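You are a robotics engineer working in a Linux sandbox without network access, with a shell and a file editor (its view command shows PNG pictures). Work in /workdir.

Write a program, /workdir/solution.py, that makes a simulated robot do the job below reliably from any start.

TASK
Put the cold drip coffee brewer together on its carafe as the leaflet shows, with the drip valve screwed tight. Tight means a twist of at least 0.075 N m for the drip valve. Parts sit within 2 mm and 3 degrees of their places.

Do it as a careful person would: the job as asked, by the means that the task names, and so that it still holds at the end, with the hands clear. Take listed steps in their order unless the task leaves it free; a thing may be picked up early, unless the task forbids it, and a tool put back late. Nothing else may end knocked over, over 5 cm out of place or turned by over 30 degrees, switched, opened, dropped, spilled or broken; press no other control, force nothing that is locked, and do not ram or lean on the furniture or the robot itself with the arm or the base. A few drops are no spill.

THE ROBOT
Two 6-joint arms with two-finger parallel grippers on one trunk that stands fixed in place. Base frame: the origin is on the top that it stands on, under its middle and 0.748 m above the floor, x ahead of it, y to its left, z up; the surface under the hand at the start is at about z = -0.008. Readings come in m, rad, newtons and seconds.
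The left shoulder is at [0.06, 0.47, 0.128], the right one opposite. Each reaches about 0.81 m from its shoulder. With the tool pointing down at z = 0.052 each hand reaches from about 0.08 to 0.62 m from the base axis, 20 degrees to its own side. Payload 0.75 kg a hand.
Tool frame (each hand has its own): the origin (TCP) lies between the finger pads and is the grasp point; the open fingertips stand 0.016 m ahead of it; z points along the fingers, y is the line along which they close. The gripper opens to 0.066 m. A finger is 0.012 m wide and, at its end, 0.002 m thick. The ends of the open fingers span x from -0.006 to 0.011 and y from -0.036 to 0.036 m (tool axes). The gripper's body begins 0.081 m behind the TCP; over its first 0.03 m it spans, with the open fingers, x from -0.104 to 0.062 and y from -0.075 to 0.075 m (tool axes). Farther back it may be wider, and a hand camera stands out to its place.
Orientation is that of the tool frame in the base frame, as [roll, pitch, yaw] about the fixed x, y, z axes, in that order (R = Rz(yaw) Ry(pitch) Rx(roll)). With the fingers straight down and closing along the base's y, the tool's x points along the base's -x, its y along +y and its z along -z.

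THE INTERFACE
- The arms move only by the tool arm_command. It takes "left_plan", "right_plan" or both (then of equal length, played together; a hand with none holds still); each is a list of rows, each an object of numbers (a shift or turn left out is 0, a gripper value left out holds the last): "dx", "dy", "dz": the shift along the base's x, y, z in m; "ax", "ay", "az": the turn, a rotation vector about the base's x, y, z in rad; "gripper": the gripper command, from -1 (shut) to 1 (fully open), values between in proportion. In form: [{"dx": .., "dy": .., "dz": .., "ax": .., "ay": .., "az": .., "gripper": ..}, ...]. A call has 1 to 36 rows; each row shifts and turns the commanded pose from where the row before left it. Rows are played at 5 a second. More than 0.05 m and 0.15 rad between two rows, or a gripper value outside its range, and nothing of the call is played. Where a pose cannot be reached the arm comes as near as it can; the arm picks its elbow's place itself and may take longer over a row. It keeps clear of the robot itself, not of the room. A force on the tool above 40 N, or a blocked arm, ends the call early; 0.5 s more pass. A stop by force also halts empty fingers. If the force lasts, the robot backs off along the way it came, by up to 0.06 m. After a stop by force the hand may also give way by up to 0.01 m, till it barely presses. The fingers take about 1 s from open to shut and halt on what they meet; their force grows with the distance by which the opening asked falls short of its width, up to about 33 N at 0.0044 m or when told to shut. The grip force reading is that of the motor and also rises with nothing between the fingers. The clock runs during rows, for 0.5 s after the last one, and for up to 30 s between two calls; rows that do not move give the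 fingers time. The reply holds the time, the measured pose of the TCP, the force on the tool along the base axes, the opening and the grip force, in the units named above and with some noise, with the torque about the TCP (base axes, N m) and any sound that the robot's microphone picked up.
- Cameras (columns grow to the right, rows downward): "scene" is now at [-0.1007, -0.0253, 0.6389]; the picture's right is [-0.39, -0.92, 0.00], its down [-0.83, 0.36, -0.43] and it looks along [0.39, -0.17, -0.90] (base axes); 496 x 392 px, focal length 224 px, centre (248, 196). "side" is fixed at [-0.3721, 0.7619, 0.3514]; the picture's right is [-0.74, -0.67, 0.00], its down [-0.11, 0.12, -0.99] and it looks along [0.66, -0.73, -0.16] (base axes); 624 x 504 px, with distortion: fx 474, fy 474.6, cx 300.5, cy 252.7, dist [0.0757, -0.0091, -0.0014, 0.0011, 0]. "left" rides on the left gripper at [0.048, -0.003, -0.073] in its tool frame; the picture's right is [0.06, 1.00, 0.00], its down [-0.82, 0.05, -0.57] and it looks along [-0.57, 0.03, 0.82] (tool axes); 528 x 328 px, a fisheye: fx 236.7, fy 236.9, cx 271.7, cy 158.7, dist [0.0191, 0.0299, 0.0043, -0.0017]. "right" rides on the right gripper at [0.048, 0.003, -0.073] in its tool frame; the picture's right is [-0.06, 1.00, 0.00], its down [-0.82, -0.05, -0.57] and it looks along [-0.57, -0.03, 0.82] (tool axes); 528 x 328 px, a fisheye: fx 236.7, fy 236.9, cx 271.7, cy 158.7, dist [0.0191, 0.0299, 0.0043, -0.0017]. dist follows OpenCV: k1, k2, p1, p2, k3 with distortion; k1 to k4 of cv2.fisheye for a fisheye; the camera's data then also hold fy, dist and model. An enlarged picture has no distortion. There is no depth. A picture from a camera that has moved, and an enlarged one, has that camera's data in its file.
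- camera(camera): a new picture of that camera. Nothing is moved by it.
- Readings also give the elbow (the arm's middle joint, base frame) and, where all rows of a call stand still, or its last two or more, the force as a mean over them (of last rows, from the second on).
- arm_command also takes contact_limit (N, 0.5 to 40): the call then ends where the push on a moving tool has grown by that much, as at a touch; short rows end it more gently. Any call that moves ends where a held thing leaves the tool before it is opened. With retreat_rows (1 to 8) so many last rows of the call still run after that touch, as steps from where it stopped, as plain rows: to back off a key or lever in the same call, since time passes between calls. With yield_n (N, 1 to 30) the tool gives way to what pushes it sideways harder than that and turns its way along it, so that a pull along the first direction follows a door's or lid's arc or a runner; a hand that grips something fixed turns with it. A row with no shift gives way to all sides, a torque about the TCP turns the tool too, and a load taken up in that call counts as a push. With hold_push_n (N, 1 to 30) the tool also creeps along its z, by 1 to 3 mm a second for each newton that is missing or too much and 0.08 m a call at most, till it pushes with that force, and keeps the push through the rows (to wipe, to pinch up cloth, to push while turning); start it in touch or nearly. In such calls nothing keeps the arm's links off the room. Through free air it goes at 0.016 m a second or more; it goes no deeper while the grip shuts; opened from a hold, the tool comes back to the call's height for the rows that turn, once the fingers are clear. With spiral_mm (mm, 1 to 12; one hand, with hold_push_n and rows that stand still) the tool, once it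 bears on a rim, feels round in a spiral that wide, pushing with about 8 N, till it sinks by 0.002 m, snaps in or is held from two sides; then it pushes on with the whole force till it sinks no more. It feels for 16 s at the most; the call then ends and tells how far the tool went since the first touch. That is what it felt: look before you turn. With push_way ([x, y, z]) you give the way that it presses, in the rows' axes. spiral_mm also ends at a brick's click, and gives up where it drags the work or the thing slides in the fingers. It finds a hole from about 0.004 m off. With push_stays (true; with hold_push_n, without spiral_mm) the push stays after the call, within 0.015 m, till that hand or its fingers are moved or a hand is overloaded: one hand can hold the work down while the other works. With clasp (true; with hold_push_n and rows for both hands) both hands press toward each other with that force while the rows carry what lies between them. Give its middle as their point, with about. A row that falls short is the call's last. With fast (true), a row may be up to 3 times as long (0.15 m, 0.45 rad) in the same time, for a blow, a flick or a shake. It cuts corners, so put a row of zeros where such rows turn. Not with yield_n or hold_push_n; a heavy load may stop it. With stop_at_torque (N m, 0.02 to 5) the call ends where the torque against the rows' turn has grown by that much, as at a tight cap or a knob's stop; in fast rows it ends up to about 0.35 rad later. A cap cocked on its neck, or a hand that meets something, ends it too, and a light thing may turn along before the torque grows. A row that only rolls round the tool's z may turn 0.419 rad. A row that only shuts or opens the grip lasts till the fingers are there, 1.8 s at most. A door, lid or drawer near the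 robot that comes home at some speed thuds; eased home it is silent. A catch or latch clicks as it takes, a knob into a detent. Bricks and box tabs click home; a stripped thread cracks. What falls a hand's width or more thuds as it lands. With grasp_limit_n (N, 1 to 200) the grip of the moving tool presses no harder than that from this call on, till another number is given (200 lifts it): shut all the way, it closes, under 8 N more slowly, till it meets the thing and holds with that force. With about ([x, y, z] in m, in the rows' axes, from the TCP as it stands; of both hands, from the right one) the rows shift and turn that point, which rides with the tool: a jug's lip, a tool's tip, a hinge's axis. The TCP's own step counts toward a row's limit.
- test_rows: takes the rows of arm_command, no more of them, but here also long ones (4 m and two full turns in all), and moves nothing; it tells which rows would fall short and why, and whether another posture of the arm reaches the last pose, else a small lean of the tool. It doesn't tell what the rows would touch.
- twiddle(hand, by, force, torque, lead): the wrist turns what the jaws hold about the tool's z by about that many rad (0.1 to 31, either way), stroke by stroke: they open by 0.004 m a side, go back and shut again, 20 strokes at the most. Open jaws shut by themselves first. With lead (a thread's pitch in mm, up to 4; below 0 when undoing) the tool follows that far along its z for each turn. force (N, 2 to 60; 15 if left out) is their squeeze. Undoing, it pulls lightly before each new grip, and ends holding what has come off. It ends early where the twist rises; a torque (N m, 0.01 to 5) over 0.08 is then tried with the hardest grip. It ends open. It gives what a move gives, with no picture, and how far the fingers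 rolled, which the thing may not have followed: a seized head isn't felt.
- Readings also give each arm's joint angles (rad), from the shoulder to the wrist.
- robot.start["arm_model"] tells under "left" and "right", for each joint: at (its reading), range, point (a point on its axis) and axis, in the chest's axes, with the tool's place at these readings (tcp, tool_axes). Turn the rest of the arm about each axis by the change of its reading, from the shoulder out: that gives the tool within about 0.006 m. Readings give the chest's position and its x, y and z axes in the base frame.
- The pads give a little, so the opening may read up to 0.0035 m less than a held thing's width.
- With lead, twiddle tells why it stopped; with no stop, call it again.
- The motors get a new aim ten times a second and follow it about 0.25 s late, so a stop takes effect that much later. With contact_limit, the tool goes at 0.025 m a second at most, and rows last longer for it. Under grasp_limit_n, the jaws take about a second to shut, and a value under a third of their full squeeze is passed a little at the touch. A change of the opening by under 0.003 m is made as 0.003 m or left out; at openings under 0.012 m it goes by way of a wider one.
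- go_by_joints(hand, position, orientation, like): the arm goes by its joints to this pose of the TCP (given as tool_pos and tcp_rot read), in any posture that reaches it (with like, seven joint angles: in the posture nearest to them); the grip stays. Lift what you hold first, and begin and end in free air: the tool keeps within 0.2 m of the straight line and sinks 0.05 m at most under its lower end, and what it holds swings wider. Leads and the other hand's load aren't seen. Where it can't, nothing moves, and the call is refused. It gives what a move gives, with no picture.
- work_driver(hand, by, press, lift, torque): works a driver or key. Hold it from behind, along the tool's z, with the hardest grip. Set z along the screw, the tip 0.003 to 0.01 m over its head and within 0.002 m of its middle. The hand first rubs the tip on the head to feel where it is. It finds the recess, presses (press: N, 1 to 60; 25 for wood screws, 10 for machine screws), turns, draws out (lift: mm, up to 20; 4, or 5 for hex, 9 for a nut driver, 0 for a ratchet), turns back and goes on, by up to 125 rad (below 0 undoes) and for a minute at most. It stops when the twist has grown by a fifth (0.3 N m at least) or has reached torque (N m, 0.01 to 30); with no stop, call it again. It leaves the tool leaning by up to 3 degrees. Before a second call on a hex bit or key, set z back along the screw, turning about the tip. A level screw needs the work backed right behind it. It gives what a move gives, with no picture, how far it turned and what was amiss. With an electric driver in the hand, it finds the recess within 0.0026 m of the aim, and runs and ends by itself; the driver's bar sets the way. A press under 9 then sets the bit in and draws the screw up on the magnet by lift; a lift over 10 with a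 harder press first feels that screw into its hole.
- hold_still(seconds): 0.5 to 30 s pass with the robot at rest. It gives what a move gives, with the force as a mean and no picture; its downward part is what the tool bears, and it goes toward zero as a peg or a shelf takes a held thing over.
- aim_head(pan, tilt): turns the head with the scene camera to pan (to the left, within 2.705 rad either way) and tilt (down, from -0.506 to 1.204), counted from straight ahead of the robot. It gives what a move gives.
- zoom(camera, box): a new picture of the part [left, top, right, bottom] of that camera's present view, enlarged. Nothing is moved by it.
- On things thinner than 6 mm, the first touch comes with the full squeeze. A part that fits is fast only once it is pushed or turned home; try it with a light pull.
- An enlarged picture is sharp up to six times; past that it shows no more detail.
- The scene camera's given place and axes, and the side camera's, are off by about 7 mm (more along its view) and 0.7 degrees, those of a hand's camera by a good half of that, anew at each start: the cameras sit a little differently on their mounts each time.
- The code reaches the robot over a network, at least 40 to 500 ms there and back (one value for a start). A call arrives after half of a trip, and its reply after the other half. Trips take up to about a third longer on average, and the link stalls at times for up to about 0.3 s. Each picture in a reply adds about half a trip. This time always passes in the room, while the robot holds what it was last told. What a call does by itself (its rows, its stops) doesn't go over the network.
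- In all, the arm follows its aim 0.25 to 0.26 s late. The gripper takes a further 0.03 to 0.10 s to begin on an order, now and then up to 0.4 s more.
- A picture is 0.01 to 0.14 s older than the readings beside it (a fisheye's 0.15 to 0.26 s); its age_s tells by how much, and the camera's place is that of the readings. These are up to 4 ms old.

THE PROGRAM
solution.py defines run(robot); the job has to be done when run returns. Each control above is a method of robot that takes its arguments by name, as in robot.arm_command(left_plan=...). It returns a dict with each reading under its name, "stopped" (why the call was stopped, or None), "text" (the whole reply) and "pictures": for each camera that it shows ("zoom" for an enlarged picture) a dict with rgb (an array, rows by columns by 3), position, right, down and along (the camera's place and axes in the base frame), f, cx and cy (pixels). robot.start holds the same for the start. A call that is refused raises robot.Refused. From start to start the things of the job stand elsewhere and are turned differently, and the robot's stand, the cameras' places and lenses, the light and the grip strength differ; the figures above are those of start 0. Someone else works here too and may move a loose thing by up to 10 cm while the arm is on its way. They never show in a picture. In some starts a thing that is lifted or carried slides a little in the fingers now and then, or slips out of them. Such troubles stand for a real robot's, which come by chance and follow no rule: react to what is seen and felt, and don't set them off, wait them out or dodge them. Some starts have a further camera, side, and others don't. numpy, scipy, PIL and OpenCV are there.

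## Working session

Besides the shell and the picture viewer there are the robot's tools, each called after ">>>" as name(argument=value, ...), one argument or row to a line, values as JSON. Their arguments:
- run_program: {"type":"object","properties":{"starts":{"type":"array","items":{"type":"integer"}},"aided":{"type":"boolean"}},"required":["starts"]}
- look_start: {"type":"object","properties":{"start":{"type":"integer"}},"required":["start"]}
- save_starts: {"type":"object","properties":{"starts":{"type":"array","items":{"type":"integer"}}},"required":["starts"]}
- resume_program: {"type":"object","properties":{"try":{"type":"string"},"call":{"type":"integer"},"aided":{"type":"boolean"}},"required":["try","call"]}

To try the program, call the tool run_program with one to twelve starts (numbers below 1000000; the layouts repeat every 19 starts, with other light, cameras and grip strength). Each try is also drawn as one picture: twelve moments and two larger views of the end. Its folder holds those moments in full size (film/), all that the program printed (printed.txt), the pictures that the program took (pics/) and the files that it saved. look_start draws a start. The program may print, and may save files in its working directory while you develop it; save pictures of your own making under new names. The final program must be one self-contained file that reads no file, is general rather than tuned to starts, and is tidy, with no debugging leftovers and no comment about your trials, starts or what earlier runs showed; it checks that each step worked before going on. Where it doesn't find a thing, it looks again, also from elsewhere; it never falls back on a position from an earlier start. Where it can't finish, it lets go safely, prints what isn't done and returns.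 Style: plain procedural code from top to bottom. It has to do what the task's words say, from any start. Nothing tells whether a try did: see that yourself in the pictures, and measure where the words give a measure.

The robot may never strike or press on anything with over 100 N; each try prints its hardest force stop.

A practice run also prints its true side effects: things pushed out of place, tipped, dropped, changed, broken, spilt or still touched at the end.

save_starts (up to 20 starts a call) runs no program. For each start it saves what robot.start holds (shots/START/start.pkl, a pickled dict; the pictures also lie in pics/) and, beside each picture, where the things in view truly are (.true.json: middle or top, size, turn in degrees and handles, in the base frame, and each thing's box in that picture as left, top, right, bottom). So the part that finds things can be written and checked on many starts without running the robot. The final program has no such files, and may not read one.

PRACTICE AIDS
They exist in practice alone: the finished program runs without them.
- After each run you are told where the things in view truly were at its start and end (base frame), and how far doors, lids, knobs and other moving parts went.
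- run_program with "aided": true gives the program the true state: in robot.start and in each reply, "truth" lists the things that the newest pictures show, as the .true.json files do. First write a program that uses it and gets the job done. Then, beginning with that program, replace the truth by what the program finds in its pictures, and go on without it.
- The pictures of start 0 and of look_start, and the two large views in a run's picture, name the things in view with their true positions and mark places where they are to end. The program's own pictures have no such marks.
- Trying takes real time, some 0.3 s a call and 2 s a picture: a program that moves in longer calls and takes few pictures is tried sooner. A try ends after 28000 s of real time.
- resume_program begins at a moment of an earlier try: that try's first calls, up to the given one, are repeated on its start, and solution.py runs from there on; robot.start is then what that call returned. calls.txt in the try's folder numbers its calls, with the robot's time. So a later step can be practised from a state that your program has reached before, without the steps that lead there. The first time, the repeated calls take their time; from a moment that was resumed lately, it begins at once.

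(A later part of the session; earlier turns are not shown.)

>>> run_program(
  starts=[57,58,59,60,61,62,63,64,65,66,67,68],
)

```text
start 57: the program ran to its end; ended at 726 s after 475 calls; force stops 0; side effects: none; picture: runs/039_start57/film.png
truly, at the start (base frame, m): glass carafe middle [0.133, -0.227, 0.033], turned -19.0 degrees; wooden collar middle [0.184, -0.097, 0.002], turned 153.0 degrees; grounds basket middle [0.292, -0.099, 0.017], turned 164.0 degrees; mesh filter middle [0.335, 0.04, 0.011], turned 157.0 degrees; drip spreader middle [0.444, 0.006, -0.001], turned -74.0 degrees; drip tank middle [0.319, -0.276, 0.044], turned -141.0 degrees; wooden tank lid middle [0.191, -0.365, 0.004], turned 86.0 degrees; drip valve middle [0.352, -0.43, 0.046], turned 57.0 degrees; valve stand middle [0.353, -0.431, 0.013], turned -123.0 degrees; ball top middle [0.392, 0.174, 0.015], turned 84.0 degrees; small orange button middle [0.304, 0.19, 0.003], turned 84.0 degrees; small black button middle [0.244, 0.196, 0.003], turned 84.0 degrees; small black button middle [0.311, 0.251, 0.003], turned 84.0 degrees; dust washer middle [0.399, 0.24, 0.012], turned 84.0 degrees; small orange button middle [0.25, 0.257, 0.003], turned 84.0 degrees; tea set leaflet middle [0.36, -0.713, 0.123], turned -96.0 degrees
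truly, at the end (base frame, m): glass carafe middle [0.135, -0.23, 0.033], turned -25.0 degrees; wooden collar middle [0.135, -0.231, 0.079], turned 148.0 degrees; grounds basket middle [0.135, -0.232, 0.068], turned 154.0 degrees; mesh filter middle [0.135, -0.231, 0.065], turned 77.0 degrees; drip spreader middle [0.134, -0.231, 0.097], turned -147.0 degrees; drip tank middle [0.134, -0.232, 0.135], turned -121.0 degrees; wooden tank lid middle [0.134, -0.232, 0.194], turned 155.0 degrees; drip valve middle [0.134, -0.232, 0.174], turned -7.0 degrees; arcade stick case middle [0.361, 0.508, 0.036], turned -96.0 degrees; valve stand middle [0.352, -0.433, 0.013], turned -123.0 degrees; small black button middle [0.256, 0.318, 0.003], turned 84.0 degrees; small black button middle [0.317, 0.312, 0.003], turned 84.0 degrees; tea set leaflet middle [0.36, -0.713, 0.123], turned -96.0 degrees; small orange button middle [0.25, 0.257, 0.003], turned 84.0 degrees; shaft sleeve middle [0.405, 0.297, 0.013], turned 84.0 degrees; small black button middle [0.311, 0.251, 0.003], turned 84.0 degrees
The brewer is put together and its valve is tight.

start 58: the program ran to its end; ended at 653 s after 346 calls; force stops 0; side effects: none; picture: runs/039_start58/film.png
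truly, at the start (base frame, m): glass carafe middle [0.302, -0.255, 0.04], turned 84.0 degrees; wooden collar middle [0.237, -0.096, 0.009], turned -61.0 degrees; grounds basket middle [0.362, -0.151, 0.023], turned 119.0 degrees; mesh filter middle [0.373, 0.045, 0.017], turned -122.0 degrees; drip spreader middle [0.388, -0.063, 0.006], turned 115.0 degrees; drip tank middle [0.188, -0.223, 0.05], turned -110.0 degrees; wooden tank lid middle [0.027, -0.163, 0.01], turned -34.0 degrees; drip valve middle [0.271, -0.466, 0.053], turned 93.0 degrees; arcade stick case middle [0.411, 0.461, 0.043], turned -104.0 degrees; small black button middle [0.339, 0.273, 0.01], turned 76.0 degrees; small black button middle [0.28, 0.287, 0.01], turned 76.0 degrees; shaft sleeve middle [0.424, 0.246, 0.02], turned 76.0 degrees; valve stand middle [0.272, -0.466, 0.02], turned -87.0 degrees; small black button middle [0.325, 0.213, 0.01], turned 76.0 degrees; arcade stick leaflet middle [0.706, 0.388, 0.13], turned -104.0 degrees; dust washer middle [0.41, 0.19, 0.018], turned 76.0 degrees
truly, at the end (base frame, m): glass carafe middle [0.302, -0.255, 0.04], turned 83.0 degrees; wooden collar middle [0.302, -0.256, 0.086], turned -81.0 degrees; grounds basket middle [0.301, -0.256, 0.074], turned 179.0 degrees; mesh filter middle [0.301, -0.256, 0.071], turned -110.0 degrees; drip spreader middle [0.301, -0.255, 0.103], turned 94.0 degrees; drip tank middle [0.302, -0.256, 0.141], turned -28.0 degrees; wooden tank lid middle [0.303, -0.255, 0.2], turned 53.0 degrees; drip valve middle [0.302, -0.256, 0.181], turned 97.0 degrees; valve stand middle [0.271, -0.466, 0.02], turned -87.0 degrees; arcade stick case middle [0.411, 0.461, 0.043], turned -104.0 degrees; small black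 button middle [0.28, 0.287, 0.01], turned 76.0 degrees; tea set leaflet middle [0.238, -0.748, 0.13], turned -104.0 degrees; small black button middle [0.339, 0.273, 0.01], turned 76.0 degrees; small orange button middle [0.265, 0.228, 0.01], turned 76.0 degrees; small black button middle [0.325, 0.213, 0.01], turned 76.0 degrees; shaft sleeve middle [0.424, 0.246, 0.02], turned 76.0 degrees
The brewer is put together and its valve is tight.

start 59: the program ran to its end; ended at 787 s after 505 calls; force stops 0; side effects: none; picture: runs/039_start59/film.png
truly, at the start (base frame, m): glass carafe middle [0.377, -0.047, 0.041], turned 129.0 degrees; wooden collar middle [0.257, 0.088, 0.01], turned -109.0 degrees; grounds basket middle [0.445, 0.076, 0.024], turned 142.0 degrees; mesh filter middle [0.148, 0.23, 0.018], turned 52.0 degrees; drip spreader middle [0.352, 0.193, 0.007], turned 22.0 degrees; drip tank middle [0.424, -0.203, 0.051], turned -100.0 degrees; wooden tank lid middle [0.144, -0.088, 0.011], turned -71.0 degrees; drip valve middle [0.254, -0.232, 0.054], turned 81.0 degrees; valve stand middle [0.255, -0.232, 0.021], turned -99.0 degrees; small orange button middle [0.343, 0.316, 0.011], turned 86.0 degrees; small black button middle [0.282, 0.321, 0.011], turned 86.0 degrees; ball top middle [0.431, 0.303, 0.023], turned 86.0 degrees; small black button middle [0.347, 0.377, 0.011], turned 86.0 degrees; small orange button middle [0.287, 0.382, 0.011], turned 86.0 degrees; dust washer middle [0.436, 0.369, 0.019], turned 86.0 degrees; peg board middle [0.436, 0.367, 0.011], turned -94.0 degrees
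truly, at the end (base frame, m): glass carafe middle [0.121, -0.228, 0.041], turned 136.0 degrees; wooden collar middle [0.121, -0.228, 0.087], turned -96.0 degrees; grounds basket middle [0.121, -0.228, 0.075], turned 151.0 degrees; mesh filter middle [0.121, -0.229, 0.072], turned 22.0 degrees; drip spreader middle [0.12, -0.227, 0.104], turned -5.0 degrees; drip tank middle [0.522, -0.233, 0.059], turned -101.0 degrees; wooden tank lid middle [0.144, -0.088, 0.011], turned -71.0 degrees; drip valve middle [0.254, -0.232, 0.054], turned 81.0 degrees; small black button middle [0.291, 0.443, 0.011], turned 86.0 degrees; small orange button middle [0.287, 0.382, 0.011], turned 86.0 degrees; tea set leaflet middle [0.426, -0.585, 0.131], turned -94.0 degrees; small black button middle [0.352, 0.438, 0.011], turned 86.0 degrees; small black button middle [0.347, 0.377, 0.011], turned 86.0 degrees; small black button middle [0.282, 0.321, 0.011], turned 86.0 degrees; small orange button middle [0.343, 0.316, 0.011], turned 86.0 degrees; shaft sleeve middle [0.44, 0.427, 0.021], turned 86.0 degrees
Not done: fit the tank, fit the lid, fit the valve, screw the valve tight (I cannot find the tank).

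start 60: the program ran to its end; ended at 702 s after 379 calls; force stops 0; side effects: none; picture: runs/039_start60/film.png
truly, at the start (base frame, m): glass carafe middle [0.343, 0.034, 0.042], turned -132.0 degrees; wooden collar middle [0.107, 0.099, 0.011], turned -92.0 degrees; grounds basket middle [0.25, -0.087, 0.026], turned 64.0 degrees; mesh filter middle [0.205, 0.195, 0.02], turned 172.0 degrees; drip spreader middle [0.133, -0.013, 0.008], turned 99.0 degrees; drip tank middle [0.407, -0.326, 0.053], turned 76.0 degrees; wooden tank lid middle [0.314, -0.173, 0.013], turned -8.0 degrees; drip valve middle [0.268, -0.31, 0.055], turned 116.0 degrees; tea set leaflet middle [0.434, -0.636, 0.132], turned -88.0 degrees; ball top middle [0.345, 0.248, 0.024], turned 92.0 degrees; small orange button middle [0.256, 0.252, 0.012], turned 92.0 degrees; valve stand middle [0.269, -0.31, 0.022], turned -64.0 degrees; dust washer middle [0.343, 0.314, 0.021], turned 92.0 degrees; small black button middle [0.195, 0.25, 0.012], turned 92.0 degrees; brewer leaflet middle [0.564, -0.099, 0.132], turned -85.0 degrees; peg board middle [0.343, 0.312, 0.012], turned -88.0 degrees
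truly, at the end (base frame, m): glass carafe middle [0.147, -0.174, 0.042], turned -171.0 degrees; wooden collar middle [0.146, -0.175, 0.088], turned 100.0 degrees; grounds basket middle [0.146, -0.175, 0.077], turned 77.0 degrees; mesh filter middle [0.146, -0.175, 0.074], turned 168.0 degrees; drip spreader middle [0.146, -0.175, 0.106], turned 142.0 degrees; drip tank middle [0.146, -0.174, 0.144], turned -13.0 degrees; wooden tank lid middle [0.146, -0.175, 0.203], turned 8.0 degrees; drip valve middle [0.146, -0.174, 0.183], turned 145.0 degrees; arcade stick case middle [0.269, 0.575, 0.045], turned -88.0 degrees; small black button middle [0.252, 0.374, 0.012], turned 92.0 degrees; shaft sleeve middle [0.341, 0.372, 0.022], turned 92.0 degrees; small black button middle [0.191, 0.372, 0.012], turned 92.0 degrees; tea set leaflet middle [0.434, -0.636, 0.132], turned -88.0 degrees; small black button middle [0.254, 0.313, 0.012], turned 92.0 degrees; dust washer middle [0.343, 0.314, 0.021], turned 92.0 degrees; valve stand middle [0.268, -0.309, 0.022], turned -65.0 degrees
The brewer is put together and its valve is tight.

start 61: the program ran to its end; ended at 830 s after 465 calls; force stops 0; side effects: none; picture: runs/039_start61/film.png
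truly, at the start (base frame, m): glass carafe middle [0.221, -0.065, 0.034], turned 18.0 degrees; wooden collar middle [0.174, -0.255, 0.003], turned -137.0 degrees; grounds basket middle [0.143, 0.062, 0.018], turned 151.0 degrees; mesh filter middle [0.406, 0.012, 0.012], turned -133.0 degrees; drip spreader middle [0.255, 0.05, 0.0], turned 111.0 degrees; drip tank middle [0.351, -0.084, 0.045], turned -13.0 degrees; wooden tank lid middle [0.409, -0.288, 0.005], turned 93.0 degrees; drip valve middle [0.284, -0.271, 0.047], turned 92.0 degrees; valve stand middle [0.285, -0.271, 0.014], turned -88.0 degrees; brewer leaflet middle [0.561, 0.014, 0.124], turned -97.0 degrees; ball top middle [0.392, 0.287, 0.016], turned 87.0 degrees; small orange button middle [0.304, 0.299, 0.004], turned 87.0 degrees; small black button middle [0.243, 0.302, 0.004], turned 87.0 degrees; tea set leaflet middle [0.4, -0.601, 0.124], turned -93.0 degrees; small black button middle [0.307, 0.36, 0.004], turned 87.0 degrees; small orange button middle [0.246, 0.363, 0.004], turned 87.0 degrees
truly, at the end (base frame, m): glass carafe middle [0.129, -0.117, 0.034], turned -3.0 degrees; wooden collar middle [0.128, -0.117, 0.08], turned 172.0 degrees; grounds basket middle [0.129, -0.118, 0.069], turned -70.0 degrees; mesh filter middle [0.129, -0.118, 0.066], turned 5.0 degrees; drip spreader middle [0.129, -0.118, 0.098], turned -38.0 degrees; drip tank middle [0.129, -0.117, 0.136], turned 11.0 degrees; wooden tank lid middle [0.13, -0.117, 0.195], turned 16.0 degrees; drip valve middle [0.129, -0.117, 0.175], turned 126.0 degrees; small black button middle [0.25, 0.424, 0.004], turned 87.0 degrees; tea set leaflet middle [0.4, -0.601, 0.124], turned -93.0 degrees; small black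 button middle [0.31, 0.421, 0.004], turned 87.0 degrees; small orange button middle [0.246, 0.363, 0.004], turned 87.0 degrees; small black button middle [0.307, 0.36, 0.004], turned 87.0 degrees; shaft sleeve middle [0.399, 0.411, 0.014], turned 87.0 degrees; arcade stick case middle [0.346, 0.619, 0.037], turned -93.0 degrees; small black button middle [0.243, 0.302, 0.004], turned 87.0 degrees
The brewer is put together and its valve is tight.

start 62: the program ran to its end; ended at 729 s after 397 calls; force stops 0; side effects: none; picture: runs/039_start62/film.png
truly, at the start (base frame, m): glass carafe middle [0.334, -0.292, 0.04], turned -135.0 degrees; wooden collar middle [0.225, 0.13, 0.009], turned -24.0 degrees; grounds basket middle [0.225, 0.016, 0.023], turned 48.0 degrees; mesh filter middle [0.201, 0.238, 0.017], turned 116.0 degrees; drip spreader middle [0.305, -0.063, 0.006], turned 66.0 degrees; drip tank middle [0.437, 0.041, 0.05], turned -5.0 degrees; wooden tank lid middle [0.151, -0.152, 0.01], turned -57.0 degrees; drip valve middle [0.193, -0.268, 0.053], turned 56.0 degrees; small black button middle [0.355, 0.395, 0.01], turned 77.0 degrees; shaft sleeve middle [0.441, 0.37, 0.02], turned 77.0 degrees; arcade stick case middle [0.423, 0.585, 0.043], turned -103.0 degrees; small black button middle [0.296, 0.408, 0.01], turned 77.0 degrees; small black button middle [0.342, 0.335, 0.01], turned 77.0 degrees; dust washer middle [0.428, 0.314, 0.018], turned 77.0 degrees; small orange button middle [0.282, 0.349, 0.01], turned 77.0 degrees; peg board middle [0.428, 0.312, 0.01], turned -103.0 degrees
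truly, at the end (base frame, m): glass carafe middle [0.334, -0.292, 0.04], turned -137.0 degrees; wooden collar middle [0.334, -0.293, 0.086], turned 140.0 degrees; grounds basket middle [0.333, -0.293, 0.074], turned 106.0 degrees; mesh filter middle [0.333, -0.293, 0.071], turned 135.0 degrees; drip spreader middle [0.333, -0.293, 0.103], turned 160.0 degrees; drip tank middle [0.334, -0.293, 0.141], turned -74.0 degrees; wooden tank lid middle [0.335, -0.294, 0.2], turned -5.0 degrees; drip valve middle [0.334, -0.293, 0.181], turned 122.0 degrees; tea set leaflet middle [0.276, -0.628, 0.13], turned -103.0 degrees; small black button middle [0.296, 0.408, 0.01], turned 77.0 degrees; small orange button middle [0.282, 0.349, 0.01], turned 77.0 degrees; small black button middle [0.355, 0.395, 0.01], turned 77.0 degrees; small black button middle [0.342, 0.335, 0.01], turned 77.0 degrees; small black button middle [0.269, 0.289, 0.01], turned 77.0 degrees; arcade stick case middle [0.423, 0.585, 0.043], turned -103.0 degrees; shaft sleeve middle [0.441, 0.37, 0.02], turned 77.0 degrees
The brewer is put together and its valve is tight.

start 63: the program ran to its end; ended at 800 s after 492 calls; force stops 0; side effects: none; picture: runs/039_start63/film.png
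truly, at the start (base frame, m): glass carafe middle [0.28, -0.02, 0.04], turned 92.0 degrees; wooden collar middle [0.41, 0.118, 0.009], turned 136.0 degrees; grounds basket middle [0.376, -0.04, 0.024], turned -84.0 degrees; mesh filter middle [0.192, 0.047, 0.017], turned 167.0 degrees; drip spreader middle [0.218, 0.155, 0.006], turned -177.0 degrees; drip tank middle [0.324, -0.161, 0.05], turned -169.0 degrees; wooden tank lid middle [0.203, -0.156, 0.01], turned -2.0 degrees; drip valve middle [0.412, -0.267, 0.053], turned 84.0 degrees; valve stand middle [0.413, -0.267, 0.02], turned -96.0 degrees; ball top middle [0.386, 0.299, 0.022], turned 90.0 degrees; small orange button middle [0.297, 0.306, 0.01], turned 90.0 degrees; small black button middle [0.236, 0.306, 0.01], turned 90.0 degrees; dust washer middle [0.386, 0.365, 0.018], turned 90.0 degrees; brewer leaflet middle [0.591, -0.058, 0.13], turned -91.0 degrees; small black button middle [0.297, 0.367, 0.01], turned 90.0 degrees; peg board middle [0.386, 0.363, 0.01], turned -90.0 degrees
truly, at the end (base frame, m): glass carafe middle [0.255, -0.28, 0.04], turned 38.0 degrees; wooden collar middle [0.255, -0.28, 0.086], turned -17.0 degrees; grounds basket middle [0.255, -0.28, 0.075], turned -124.0 degrees; mesh filter middle [0.255, -0.28, 0.071], turned 135.0 degrees; drip spreader middle [0.254, -0.28, 0.103], turned 146.0 degrees; drip tank middle [0.255, -0.281, 0.141], turned -175.0 degrees; wooden tank lid middle [0.254, -0.281, 0.2], turned -30.0 degrees; drip valve middle [0.255, -0.281, 0.181], turned -16.0 degrees; small black button middle [0.236, 0.428, 0.01], turned 90.0 degrees; small black button middle [0.297, 0.428, 0.01], turned 90.0 degrees; small orange button middle [0.236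, 0.367, 0.01], turned 90.0 degrees; tea set leaflet middle [0.443, -0.587, 0.13], turned -90.0 degrees; small black button middle [0.297, 0.367, 0.01], turned 90.0 degrees; shaft sleeve middle [0.386, 0.423, 0.02], turned 90.0 degrees; arcade stick case middle [0.322, 0.628, 0.043], turned -90.0 degrees; dust washer middle [0.386, 0.365, 0.018], turned 90.0 degrees
The brewer is put together and its valve is tight.

start 64: the program ran to its end; ended at 608 s after 327 calls; force stops 0; side effects: none; picture: runs/039_start64/film.png
truly, at the start (base frame, m): glass carafe middle [0.329, 0.099, 0.036], turned 127.0 degrees; wooden collar middle [0.288, -0.154, 0.005], turned 127.0 degrees; grounds basket middle [0.429, -0.164, 0.02], turned 61.0 degrees; mesh filter middle [0.269, -0.03, 0.013], turned 115.0 degrees; drip spreader middle [0.392, -0.04, 0.002], turned 121.0 degrees; drip tank middle [0.412, -0.257, 0.046], turned 89.0 degrees; wooden tank lid middle [0.146, -0.078, 0.006], turned -162.0 degrees; drip valve middle [0.323, -0.265, 0.049], turned 116.0 degrees; ball top middle [0.378, 0.302, 0.018], turned 91.0 degrees; valve stand middle [0.324, -0.265, 0.016], turned -64.0 degrees; small orange button middle [0.289, 0.307, 0.006], turned 91.0 degrees; small black button middle [0.228, 0.307, 0.006], turned 91.0 degrees; dust washer middle [0.377, 0.368, 0.014], turned 91.0 degrees; small black button middle [0.288, 0.368, 0.006], turned 91.0 degrees; peg board middle [0.377, 0.366, 0.006], turned -89.0 degrees; brewer leaflet middle [0.599, -0.04, 0.126], turned -90.0 degrees
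truly, at the end (base frame, m): glass carafe middle [0.148, -0.219, 0.036], turned 112.0 degrees; wooden collar middle [0.148, -0.22, 0.082], turned 143.0 degrees; grounds basket middle [0.148, -0.22, 0.071], turned 57.0 degrees; mesh filter middle [0.148, -0.22, 0.067], turned 111.0 degrees; drip spreader middle [0.149, -0.219, 0.099], turned -8.0 degrees; drip tank middle [0.149, -0.22, 0.137], turned -20.0 degrees; wooden tank lid middle [0.15, -0.22, 0.196], turned 150.0 degrees; drip valve middle [0.149, -0.22, 0.177], turned 66.0 degrees; small black button middle [0.226, 0.429, 0.006], turned 91.0 degrees; small black button middle [0.287, 0.429, 0.006], turned 91.0 degrees; small orange button middle [0.227, 0.368, 0.006], turned 91.0 degrees; small black button middle [0.288, 0.368, 0.006], turned 91.0 degrees; tea set leaflet middle [0.447, -0.584, 0.126], turned -89.0 degrees; shaft sleeve middle [0.376, 0.426, 0.016], turned 91.0 degrees; dust washer middle [0.377, 0.368, 0.014], turned 91.0 degrees; small black button middle [0.228, 0.307, 0.006], turned 91.0 degrees
The brewer is put together and its valve is tight.

start 65: the program ran to its end; ended at 843 s after 381 calls; force stops 0; side effects: none; picture: runs/039_start65/film.png
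truly, at the start (base frame, m): glass carafe middle [0.071, -0.156, 0.036], turned -63.0 degrees; wooden collar middle [0.129, 0.014, 0.005], turned -146.0 degrees; grounds basket middle [0.261, -0.035, 0.02], turned 30.0 degrees; mesh filter middle [0.31, 0.045, 0.014], turned -96.0 degrees; drip spreader middle [0.317, 0.114, 0.002], turned -95.0 degrees; drip tank middle [0.28, -0.171, 0.047], turned 37.0 degrees; wooden tank lid middle [0.406, -0.177, 0.007], turned 117.0 degrees; drip valve middle [0.319, -0.335, 0.049], turned 78.0 degrees; valve stand middle [0.32, -0.335, 0.016], turned -102.0 degrees; ball top middle [0.403, 0.258, 0.018], turned 82.0 degrees; small orange button middle [0.316, 0.278, 0.006], turned 82.0 degrees; small black button middle [0.256, 0.287, 0.006], turned 82.0 degrees; brewer leaflet middle [0.579, -0.143, 0.126], turned -99.0 degrees; small black button middle [0.325, 0.338, 0.006], turned 82.0 degrees; dust washer middle [0.413, 0.323, 0.015], turned 82.0 degrees; tea set leaflet middle [0.331, -0.627, 0.126], turned -98.0 degrees
truly, at the end (base frame, m): glass carafe middle [0.072, -0.156, 0.036], turned -65.0 degrees; wooden collar middle [0.072, -0.157, 0.082], turned -18.0 degrees; grounds basket middle [0.072, -0.157, 0.071], turned 48.0 degrees; mesh filter middle [0.072, -0.157, 0.068], turned 112.0 degrees; drip spreader middle [0.071, -0.157, 0.1], turned -99.0 degrees; drip tank middle [0.073, -0.157, 0.138], turned 63.0 degrees; wooden tank lid middle [0.073, -0.157, 0.197], turned 45.0 degrees; drip valve middle [0.073, -0.157, 0.177], turned 49.0 degrees; tea set leaflet middle [0.331, -0.627, 0.126], turned -98.0 degrees; small black button middle [0.274, 0.408, 0.006], turned 82.0 degrees; small black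 button middle [0.334, 0.399, 0.006], turned 82.0 degrees; small orange button middle [0.265, 0.347, 0.006], turned 82.0 degrees; small black button middle [0.325, 0.338, 0.006], turned 82.0 degrees; valve stand middle [0.321, -0.335, 0.016], turned -102.0 degrees; shaft sleeve middle [0.421, 0.381, 0.016], turned 82.0 degrees; arcade stick case middle [0.387, 0.593, 0.039], turned -98.0 degrees
The brewer is put together and its valve is tight.

start 66: the program ran to its end; ended at 786 s after 439 calls; force stops 0; side effects: none; picture: runs/039_start66/film.png
truly, at the start (base frame, m): glass carafe middle [0.196, -0.105, 0.034], turned 137.0 degrees; wooden collar middle [0.163, -0.249, 0.003], turned -172.0 degrees; grounds basket middle [0.308, 0.028, 0.017], turned -136.0 degrees; mesh filter middle [0.388, -0.101, 0.011], turned 97.0 degrees; drip spreader middle [0.434, 0.131, 0.0], turned 39.0 degrees; drip tank middle [0.359, -0.23, 0.044], turned 54.0 degrees; wooden tank lid middle [0.397, -0.019, 0.004], turned -171.0 degrees; drip valve middle [0.378, -0.357, 0.047], turned 54.0 degrees; ball top middle [0.401, 0.226, 0.016], turned 91.0 degrees; small orange button middle [0.312, 0.232, 0.004], turned 91.0 degrees; small black button middle [0.251, 0.231, 0.004], turned 91.0 degrees; valve stand middle [0.379, -0.358, 0.014], turned -126.0 degrees; small black button middle [0.311, 0.293, 0.004], turned 91.0 degrees; dust washer middle [0.4, 0.292, 0.012], turned 91.0 degrees; small orange button middle [0.25, 0.292, 0.004], turned 91.0 degrees; peg board middle [0.4, 0.29, 0.004], turned -89.0 degrees
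truly, at the end (base frame, m): glass carafe middle [0.194, -0.107, 0.034], turned 128.0 degrees; wooden collar middle [0.194, -0.106, 0.08], turned -172.0 degrees; grounds basket middle [0.194, -0.106, 0.068], turned -135.0 degrees; mesh filter middle [0.194, -0.105, 0.065], turned 18.0 degrees; drip spreader middle [0.194, -0.106, 0.097], turned 45.0 degrees; drip tank middle [0.194, -0.106, 0.135], turned -50.0 degrees; wooden tank lid middle [0.194, -0.106, 0.194], turned -147.0 degrees; drip valve middle [0.194, -0.106, 0.175], turned 27.0 degrees; arcade stick case middle [0.331, 0.554, 0.037], turned -89.0 degrees; small black button middle [0.249, 0.353, 0.004], turned 91.0 degrees; small black button middle [0.31, 0.354, 0.004], turned 91.0 degrees; small orange button middle [0.25, 0.292, 0.004], turned 91.0 degrees; shaft sleeve middle [0.399, 0.35, 0.014], turned 91.0 degrees; small black button middle [0.311, 0.293, 0.004], turned 91.0 degrees; valve stand middle [0.378, -0.357, 0.014], turned -127.0 degrees; dust washer middle [0.4, 0.292, 0.012], turned 91.0 degrees
The brewer is put together and its valve is tight.

start 67: the program ran to its end; ended at 894 s after 474 calls; force stops 0; side effects: none; picture: runs/039_start67/film.png
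truly, at the start (base frame, m): glass carafe middle [0.409, -0.018, 0.04], turned -176.0 degrees; wooden collar middle [0.31, 0.168, 0.009], turned 73.0 degrees; grounds basket middle [0.259, -0.094, 0.024], turned 59.0 degrees; mesh filter middle [0.424, 0.104, 0.018], turned 135.0 degrees; drip spreader middle [0.265, 0.028, 0.006], turned -163.0 degrees; drip tank middle [0.357, -0.122, 0.051], turned 68.0 degrees; wooden tank lid middle [0.151, -0.146, 0.011], turned -28.0 degrees; drip valve middle [0.188, -0.293, 0.053], turned 88.0 degrees; ball top middle [0.389, 0.282, 0.022], turned 88.0 degrees; small orange button middle [0.3, 0.292, 0.01], turned 88.0 degrees; small black button middle [0.239, 0.294, 0.01], turned 88.0 degrees; valve stand middle [0.189, -0.293, 0.02], turned -92.0 degrees; brewer leaflet middle [0.609, -0.075, 0.13], turned -92.0 degrees; dust washer middle [0.391, 0.348, 0.019], turned 88.0 degrees; peg board middle [0.391, 0.346, 0.01], turned -92.0 degrees; small black button middle [0.302, 0.353, 0.01], turned 88.0 degrees
truly, at the end (base frame, m): glass carafe middle [0.269, -0.212, 0.04], turned 102.0 degrees; wooden collar middle [0.268, -0.212, 0.086], turned 0.0 degrees; grounds basket middle [0.268, -0.212, 0.075], turned 39.0 degrees; mesh filter middle [0.269, -0.213, 0.072], turned 89.0 degrees; drip spreader middle [0.268, -0.212, 0.104], turned -140.0 degrees; drip tank middle [0.268, -0.211, 0.142], turned 38.0 degrees; wooden tank lid middle [0.269, -0.212, 0.201], turned -28.0 degrees; drip valve middle [0.268, -0.211, 0.181], turned 8.0 degrees; small black button middle [0.243, 0.416, 0.01], turned 88.0 degrees; small black button middle [0.304, 0.414, 0.01], turned 88.0 degrees; tea set leaflet middle [0.42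, -0.605, 0.13], turned -92.0 degrees; small orange button middle [0.241, 0.355, 0.01], turned 88.0 degrees; small black button middle [0.302, 0.353, 0.01], turned 88.0 degrees; shaft sleeve middle [0.393, 0.406, 0.02], turned 88.0 degrees; arcade stick case middle [0.334, 0.613, 0.043], turned -92.0 degrees; dust washer middle [0.391, 0.348, 0.019], turned 88.0 degrees
The brewer is put together and its valve is tight.

start 68: the program ran to its end; ended at 701 s after 436 calls; force stops 0; side effects: none; picture: runs/039_start68/film.png
truly, at the start (base frame, m): glass carafe middle [0.159, 0.059, 0.035], turned 164.0 degrees; wooden collar middle [0.362, -0.086, 0.004], turned -71.0 degrees; grounds basket middle [0.352, 0.022, 0.019], turned -19.0 degrees; mesh filter middle [0.373, 0.156, 0.013], turned -66.0 degrees; drip spreader middle [0.161, 0.182, 0.001], turned -46.0 degrees; drip tank middle [0.209, -0.068, 0.046], turned 90.0 degrees; wooden tank lid middle [0.334, -0.204, 0.006], turned 169.0 degrees; drip valve middle [0.203, -0.306, 0.048], turned 114.0 degrees; ball top middle [0.413, 0.27, 0.017], turned 82.0 degrees; small orange button middle [0.326, 0.288, 0.005], turned 82.0 degrees; small black button middle [0.265, 0.296, 0.005], turned 82.0 degrees; dust washer middle [0.422, 0.335, 0.014], turned 82.0 degrees; small black button middle [0.334, 0.349, 0.005], turned 82.0 degrees; peg board middle [0.422, 0.333, 0.005], turned -98.0 degrees; small orange button middle [0.274, 0.357, 0.005], turned 82.0 degrees; shaft sleeve middle [0.43, 0.392, 0.015], turned 82.0 degrees
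truly, at the end (base frame, m): glass carafe middle [0.117, -0.166, 0.035], turned 102.0 degrees; wooden collar middle [0.117, -0.166, 0.081], turned -43.0 degrees; grounds basket middle [0.117, -0.166, 0.07], turned 5.0 degrees; mesh filter middle [0.118, -0.166, 0.067], turned 91.0 degrees; drip spreader middle [0.117, -0.167, 0.099], turned -37.0 degrees; drip tank middle [0.118, -0.167, 0.137], turned 101.0 degrees; wooden tank lid middle [0.117, -0.167, 0.196], turned 124.0 degrees; drip valve middle [0.118, -0.167, 0.176], turned 95.0 degrees; tea set leaflet middle [0.354, -0.616, 0.125], turned -98.0 degrees; small black button middle [0.282, 0.417, 0.005], turned 82.0 degrees; small black button middle [0.342, 0.409, 0.005], turned 82.0 degrees; small orange button middle [0.274, 0.357, 0.005], turned 82.0 degrees; small black button middle [0.334, 0.349, 0.005], turned 82.0 degrees; valve stand middle [0.202, -0.307, 0.015], turned -67.0 degrees; small black button middle [0.265, 0.296, 0.005], turned 82.0 degrees; shaft sleeve middle [0.43, 0.392, 0.015], turned 82.0 degrees
The brewer is put together and its valve is tight.
```

```bash
cd /workdir && cmp solution.py final_v4.py && echo same && ls runs | grep ^039 && ls runs/039_start59 && cat runs/039_start59/printed.txt && for d in runs/039_start*; do echo $d $(wc -l < $d/calls.txt) "$(cat $d/printed.txt | tr '\n' '|')"; done
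```

```text
same
039_start57
039_start58
039_start59
039_start60
039_start61
039_start62
039_start63
039_start64
039_start65
039_start66
039_start67
039_start68
calls.txt
film
film.png
pics
printed.txt
solution.py
Not done: fit the tank, fit the lid, fit the valve, screw the valve tight (I cannot find the tank).
runs/039_start57 475 The brewer is put together and its valve is tight.|
runs/039_start58 346 The brewer is put together and its valve is tight.|
runs/039_start59 505 Not done: fit the tank, fit the lid, fit the valve, screw the valve tight (I cannot find the tank).|
runs/039_start60 379 The brewer is put together and its valve is tight.|
runs/039_start61 465 The brewer is put together and its valve is tight.|
runs/039_start62 397 The brewer is put together and its valve is tight.|
runs/039_start63 492 The brewer is put together and its valve is tight.|
runs/039_start64 327 The brewer is put together and its valve is tight.|
runs/039_start65 381 The brewer is put together and its valve is tight.|
runs/039_start66 439 The brewer is put together and its valve is tight.|
runs/039_start67 474 The brewer is put together and its valve is tight.|
runs/039_start68 436 The brewer is put together and its valve is tight.|
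```

```bash
cd /workdir && wc -l src/* && cat src/d_survey*
```

```text
  317 src/a_base.py
  296 src/b_vision.py
  216 src/c_motion.py
  142 src/d_survey.py
  164 src/e_skills.py
  258 src/f_job.py
 1393 total
# ---------------------------------------------------------------- looking from the head

def take_overview(w, pan):
    """One sharp picture of the table, put together from enlarged tiles."""
    w.robot.aim_head(pan=pan, tilt=1.04)
    height, width = w.robot.start["pictures"]["scene"]["rgb"].shape[:2]
    wide, high = width // 4, height // 4
    tiles = [[w.robot.zoom(camera="scene", box=[left, top, left + wide, top + high])["pictures"]["zoom"]
              for left in range(0, width, wide)] for top in range(high // 2, height - high, high)]
    rgb = np.vstack([np.hstack([tile["rgb"] for tile in row]) for row in tiles])
    return make_view("scene", {**tiles[0][0], "rgb": rgb})


def ways_to_lie(name):
    """The poses of a toppled part on the table, all round the compass."""
    (r0, z0), (r1, z1) = np.array(TOPPLED[name]) * MM
    fallen = frame(turn=[0, np.arctan2(z1 - z0, r1 - r0), 0]) @ frame([-(r0 + r1) / 2, 0, -(z0 + z1) / 2])
    return [frame(turn=UP * heading) @ fallen for heading in np.arange(0, 2 * np.pi, 0.01 / HEIGHT[name])]


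def best_place(w, view, name, attitudes, taken, earlier=None):
    """Searches the table for the part, with what rests on it. Gives the best score and pose.

    If there is an earlier view from the same place, only what is new since then counts.
    """
    names = pile(w, name)
    group = {n: inv(pose_of(w, name)) @ pose_of(w, n) for n in names}
    table = inv(camera_of(w, view)) @ pose_of(w, "table")
    patches = np.mgrid[0:0.57:0.08, -0.6:0.61:0.08, 0:1].reshape(3, -1).T
    shifts = np.mgrid[-0.04:0.04:0.002, -0.04:0.04:0.002, 0:1].reshape(3, -1).T
    occupied = OWN_BODY + [(*pose_of(w, other)[:2, 3], 0.8 * (RADIUS[other] + RADIUS[name])) for other in taken]
    moves, rough = (shifts @ table[:3, :3].T)[:, None], []
    for patch in patches[overhang(w, patches) < 0.2] if w.places else patches:
        free = np.all([norm((patch + shifts)[:, :2] - disc[:2], axis=1) > disc[2] for disc in occupied], axis=0)
        for place in frame(patch) @ attitudes:
            pieces, _ = outline_and_motion(view, names, {n: table @ place @ group[n] for n in names})
            if len(pieces) >= 25:
                old = np.maximum(rough_scores(earlier, pieces, moves), 0) if earlier else 0
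                scores = free * (rough_scores(view, pieces, moves) - old)
                rough.append((scores.max(), frame(shifts[scores.argmax()]) @ place))
    prior = np.kron(np.ones((len(names),) * 2), np.diag(np.square(doubt(8, 8, 0))))
    prior += np.diag(np.square(doubt(1, 1, 0.015, 0.04 * tilt_of(attitudes[0])) * len(names)))
    fits = [(0.0, None)]
    for _, place in sorted(rough, key=lambda r: -r[0])[:4]:
        poses = {n: table @ place @ group[n] for n in names}
        fits.append((refine(view, names, poses, prior, np.zeros(len(prior)))[0], place))
    return max(fits, key=lambda fit: fit[0])


def find(w, view, name, taken):
    """Searches a view for a part on the table, and tells whether it was found. One that got lost may have toppled."""
    score, pose = best_place(w, view, name, [np.eye(4)], taken)
    found = score >= sure(w, name)
    if w.places and view is w.overview and name in lost(w) and name in TOPPLED and score < sure(w, name) + 0.08:
        lying_score, lying = best_place(w, view, name, ways_to_lie(name), taken, w.first_overview)
        if lying_score > (score if found else 0.6):
            found, pose = True, lying
    if found:
        rest_on(w, name, "table", pose, doubt(30, 0.3, 0.003, 0.06 * tilt_of(pose)))
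        observe(w, view, pile(w, name))
    return found


def views_of_table(w):
    """The table as the head sees it, then with the head turned, then from above through the right hand."""
    yield w.overview
    for pan in (-0.5, 0.4):
        yield take_overview(w, pan)
    for x, y in ((0.36, -0.4), (0.36, -0.2), (0.25, -0.08), (0.2, -0.3)):
        travel(w, "right", frame([x, y, 0.3], [0, np.pi - 0.2, 0]))
        yield hand_view(w, "right")


def survey(w):
    """Moves the arms out of the picture, checks where the parts are, and searches for those not there."""
    for hand in w.arms:
        park(w, hand)
    w.overview = take_overview(w, 0.0)
    w.first_overview = w.first_overview or w.overview
    seen = [n for n in on_table(w) if (observe(w, w.overview, pile(w, n), sure(w, n)) or 0) >= sure(w, n)]
    for view in views_of_table(w):
        for name in on_table(w) if view is w.overview else lost(w):
            if name not in seen and find(w, view, name, seen):
                seen.append(name)
        if not lost(w):
            w.places += [pose_of(w, name)[:2, 3] for name in seen]
            w.surveyed = True
            return
    trouble = Again if w.failures < 4 else GiveUp
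    raise trouble(f"I cannot find the {lost(w)[0]}")


# ---------------------------------------------------------------- looking from a hand

def hand_view(w, hand):
    arm = w.arms[hand]
    view = make_view(hand, w.robot.zoom(camera=hand, box=HAND_VIEW)["pictures"]["zoom"], arm.gap)
    keep = np.exp(-0.02 - norm((arm.q - arm.last_look) * [1, 1, 1, 1, 1, 0.3]) / 0.6)
    loosen(w, (hand, "wander"), np.multiply(w.spread[hand, "wander"], np.sqrt(1 - keep ** 2)), keep)
    arm.last_look = arm.q
    if arm.held is None:
        observe(w, view, [hand], 0.7)
    return view


def get_to_know(w, hand):
    """Looks at several parts at once, from several sides, to learn the errors of an arm and its camera."""
    if w.arms[hand].known:
        return
    places = sorted((pose_of(w, name)[:3, 3] - SHOULDER[hand] * [1, 1, 0] for name in on_table(w)), key=norm)
    middle, matches = np.mean(places[:5], axis=0), 0
    bearing = np.arctan2(middle[1], middle[0])
    for turn, height in ((0, 0.24), (0.8, 0.2), (-0.8, 0.17)):
        over = SHOULDER[hand] * [1, 1, 0] + around(np.clip(norm(middle), 0.3, 0.5), bearing, height)
        travel(w, hand, frame(over, UP * (bearing + turn)) @ frame([-0.05, 0, 0], [0, np.pi, 0]))
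        matches += (observe(w, hand_view(w, hand), on_table(w), 0.52) or 0) >= 0.52
    if matches < 2:
        w.surveyed = False
        raise Again(f"the {hand} hand does not see the parts where the head saw them")
    w.arms[hand].known = True


def look(w, hand, wanted=None):
    """Looks at the held part and at the things on the table. The wanted one has to be about where it was."""
    view = hand_view(w, hand)
    held = w.arms[hand].held
    if held:
        loosen(w, held, doubt(0.2, 0.2, 0.003))
        score = track(w, view, held, sure(w, held) - 0.15, play_in_hand(held, 3.3))
        if score is not None and score < sure(w, held) - 0.15:
            raise Again(f"the {held} is not in the hand as it should be")
    if wanted:
        loosen(w, wanted, doubt(0.5, 0, 0))
        enough = 0.5 if is_toppled(w, wanted) else sure(w, wanted) - 0.1
        if (track(w, view, wanted, enough, doubt(6, 0, 0)) or 0) < enough:
            lose_sight_of(w, wanted)
            raise Again(f"the {wanted} is not where it was")
    for name in on_table(w):
        if name != wanted:
            observe(w, view, pile(w, name), sure(w, name))
```

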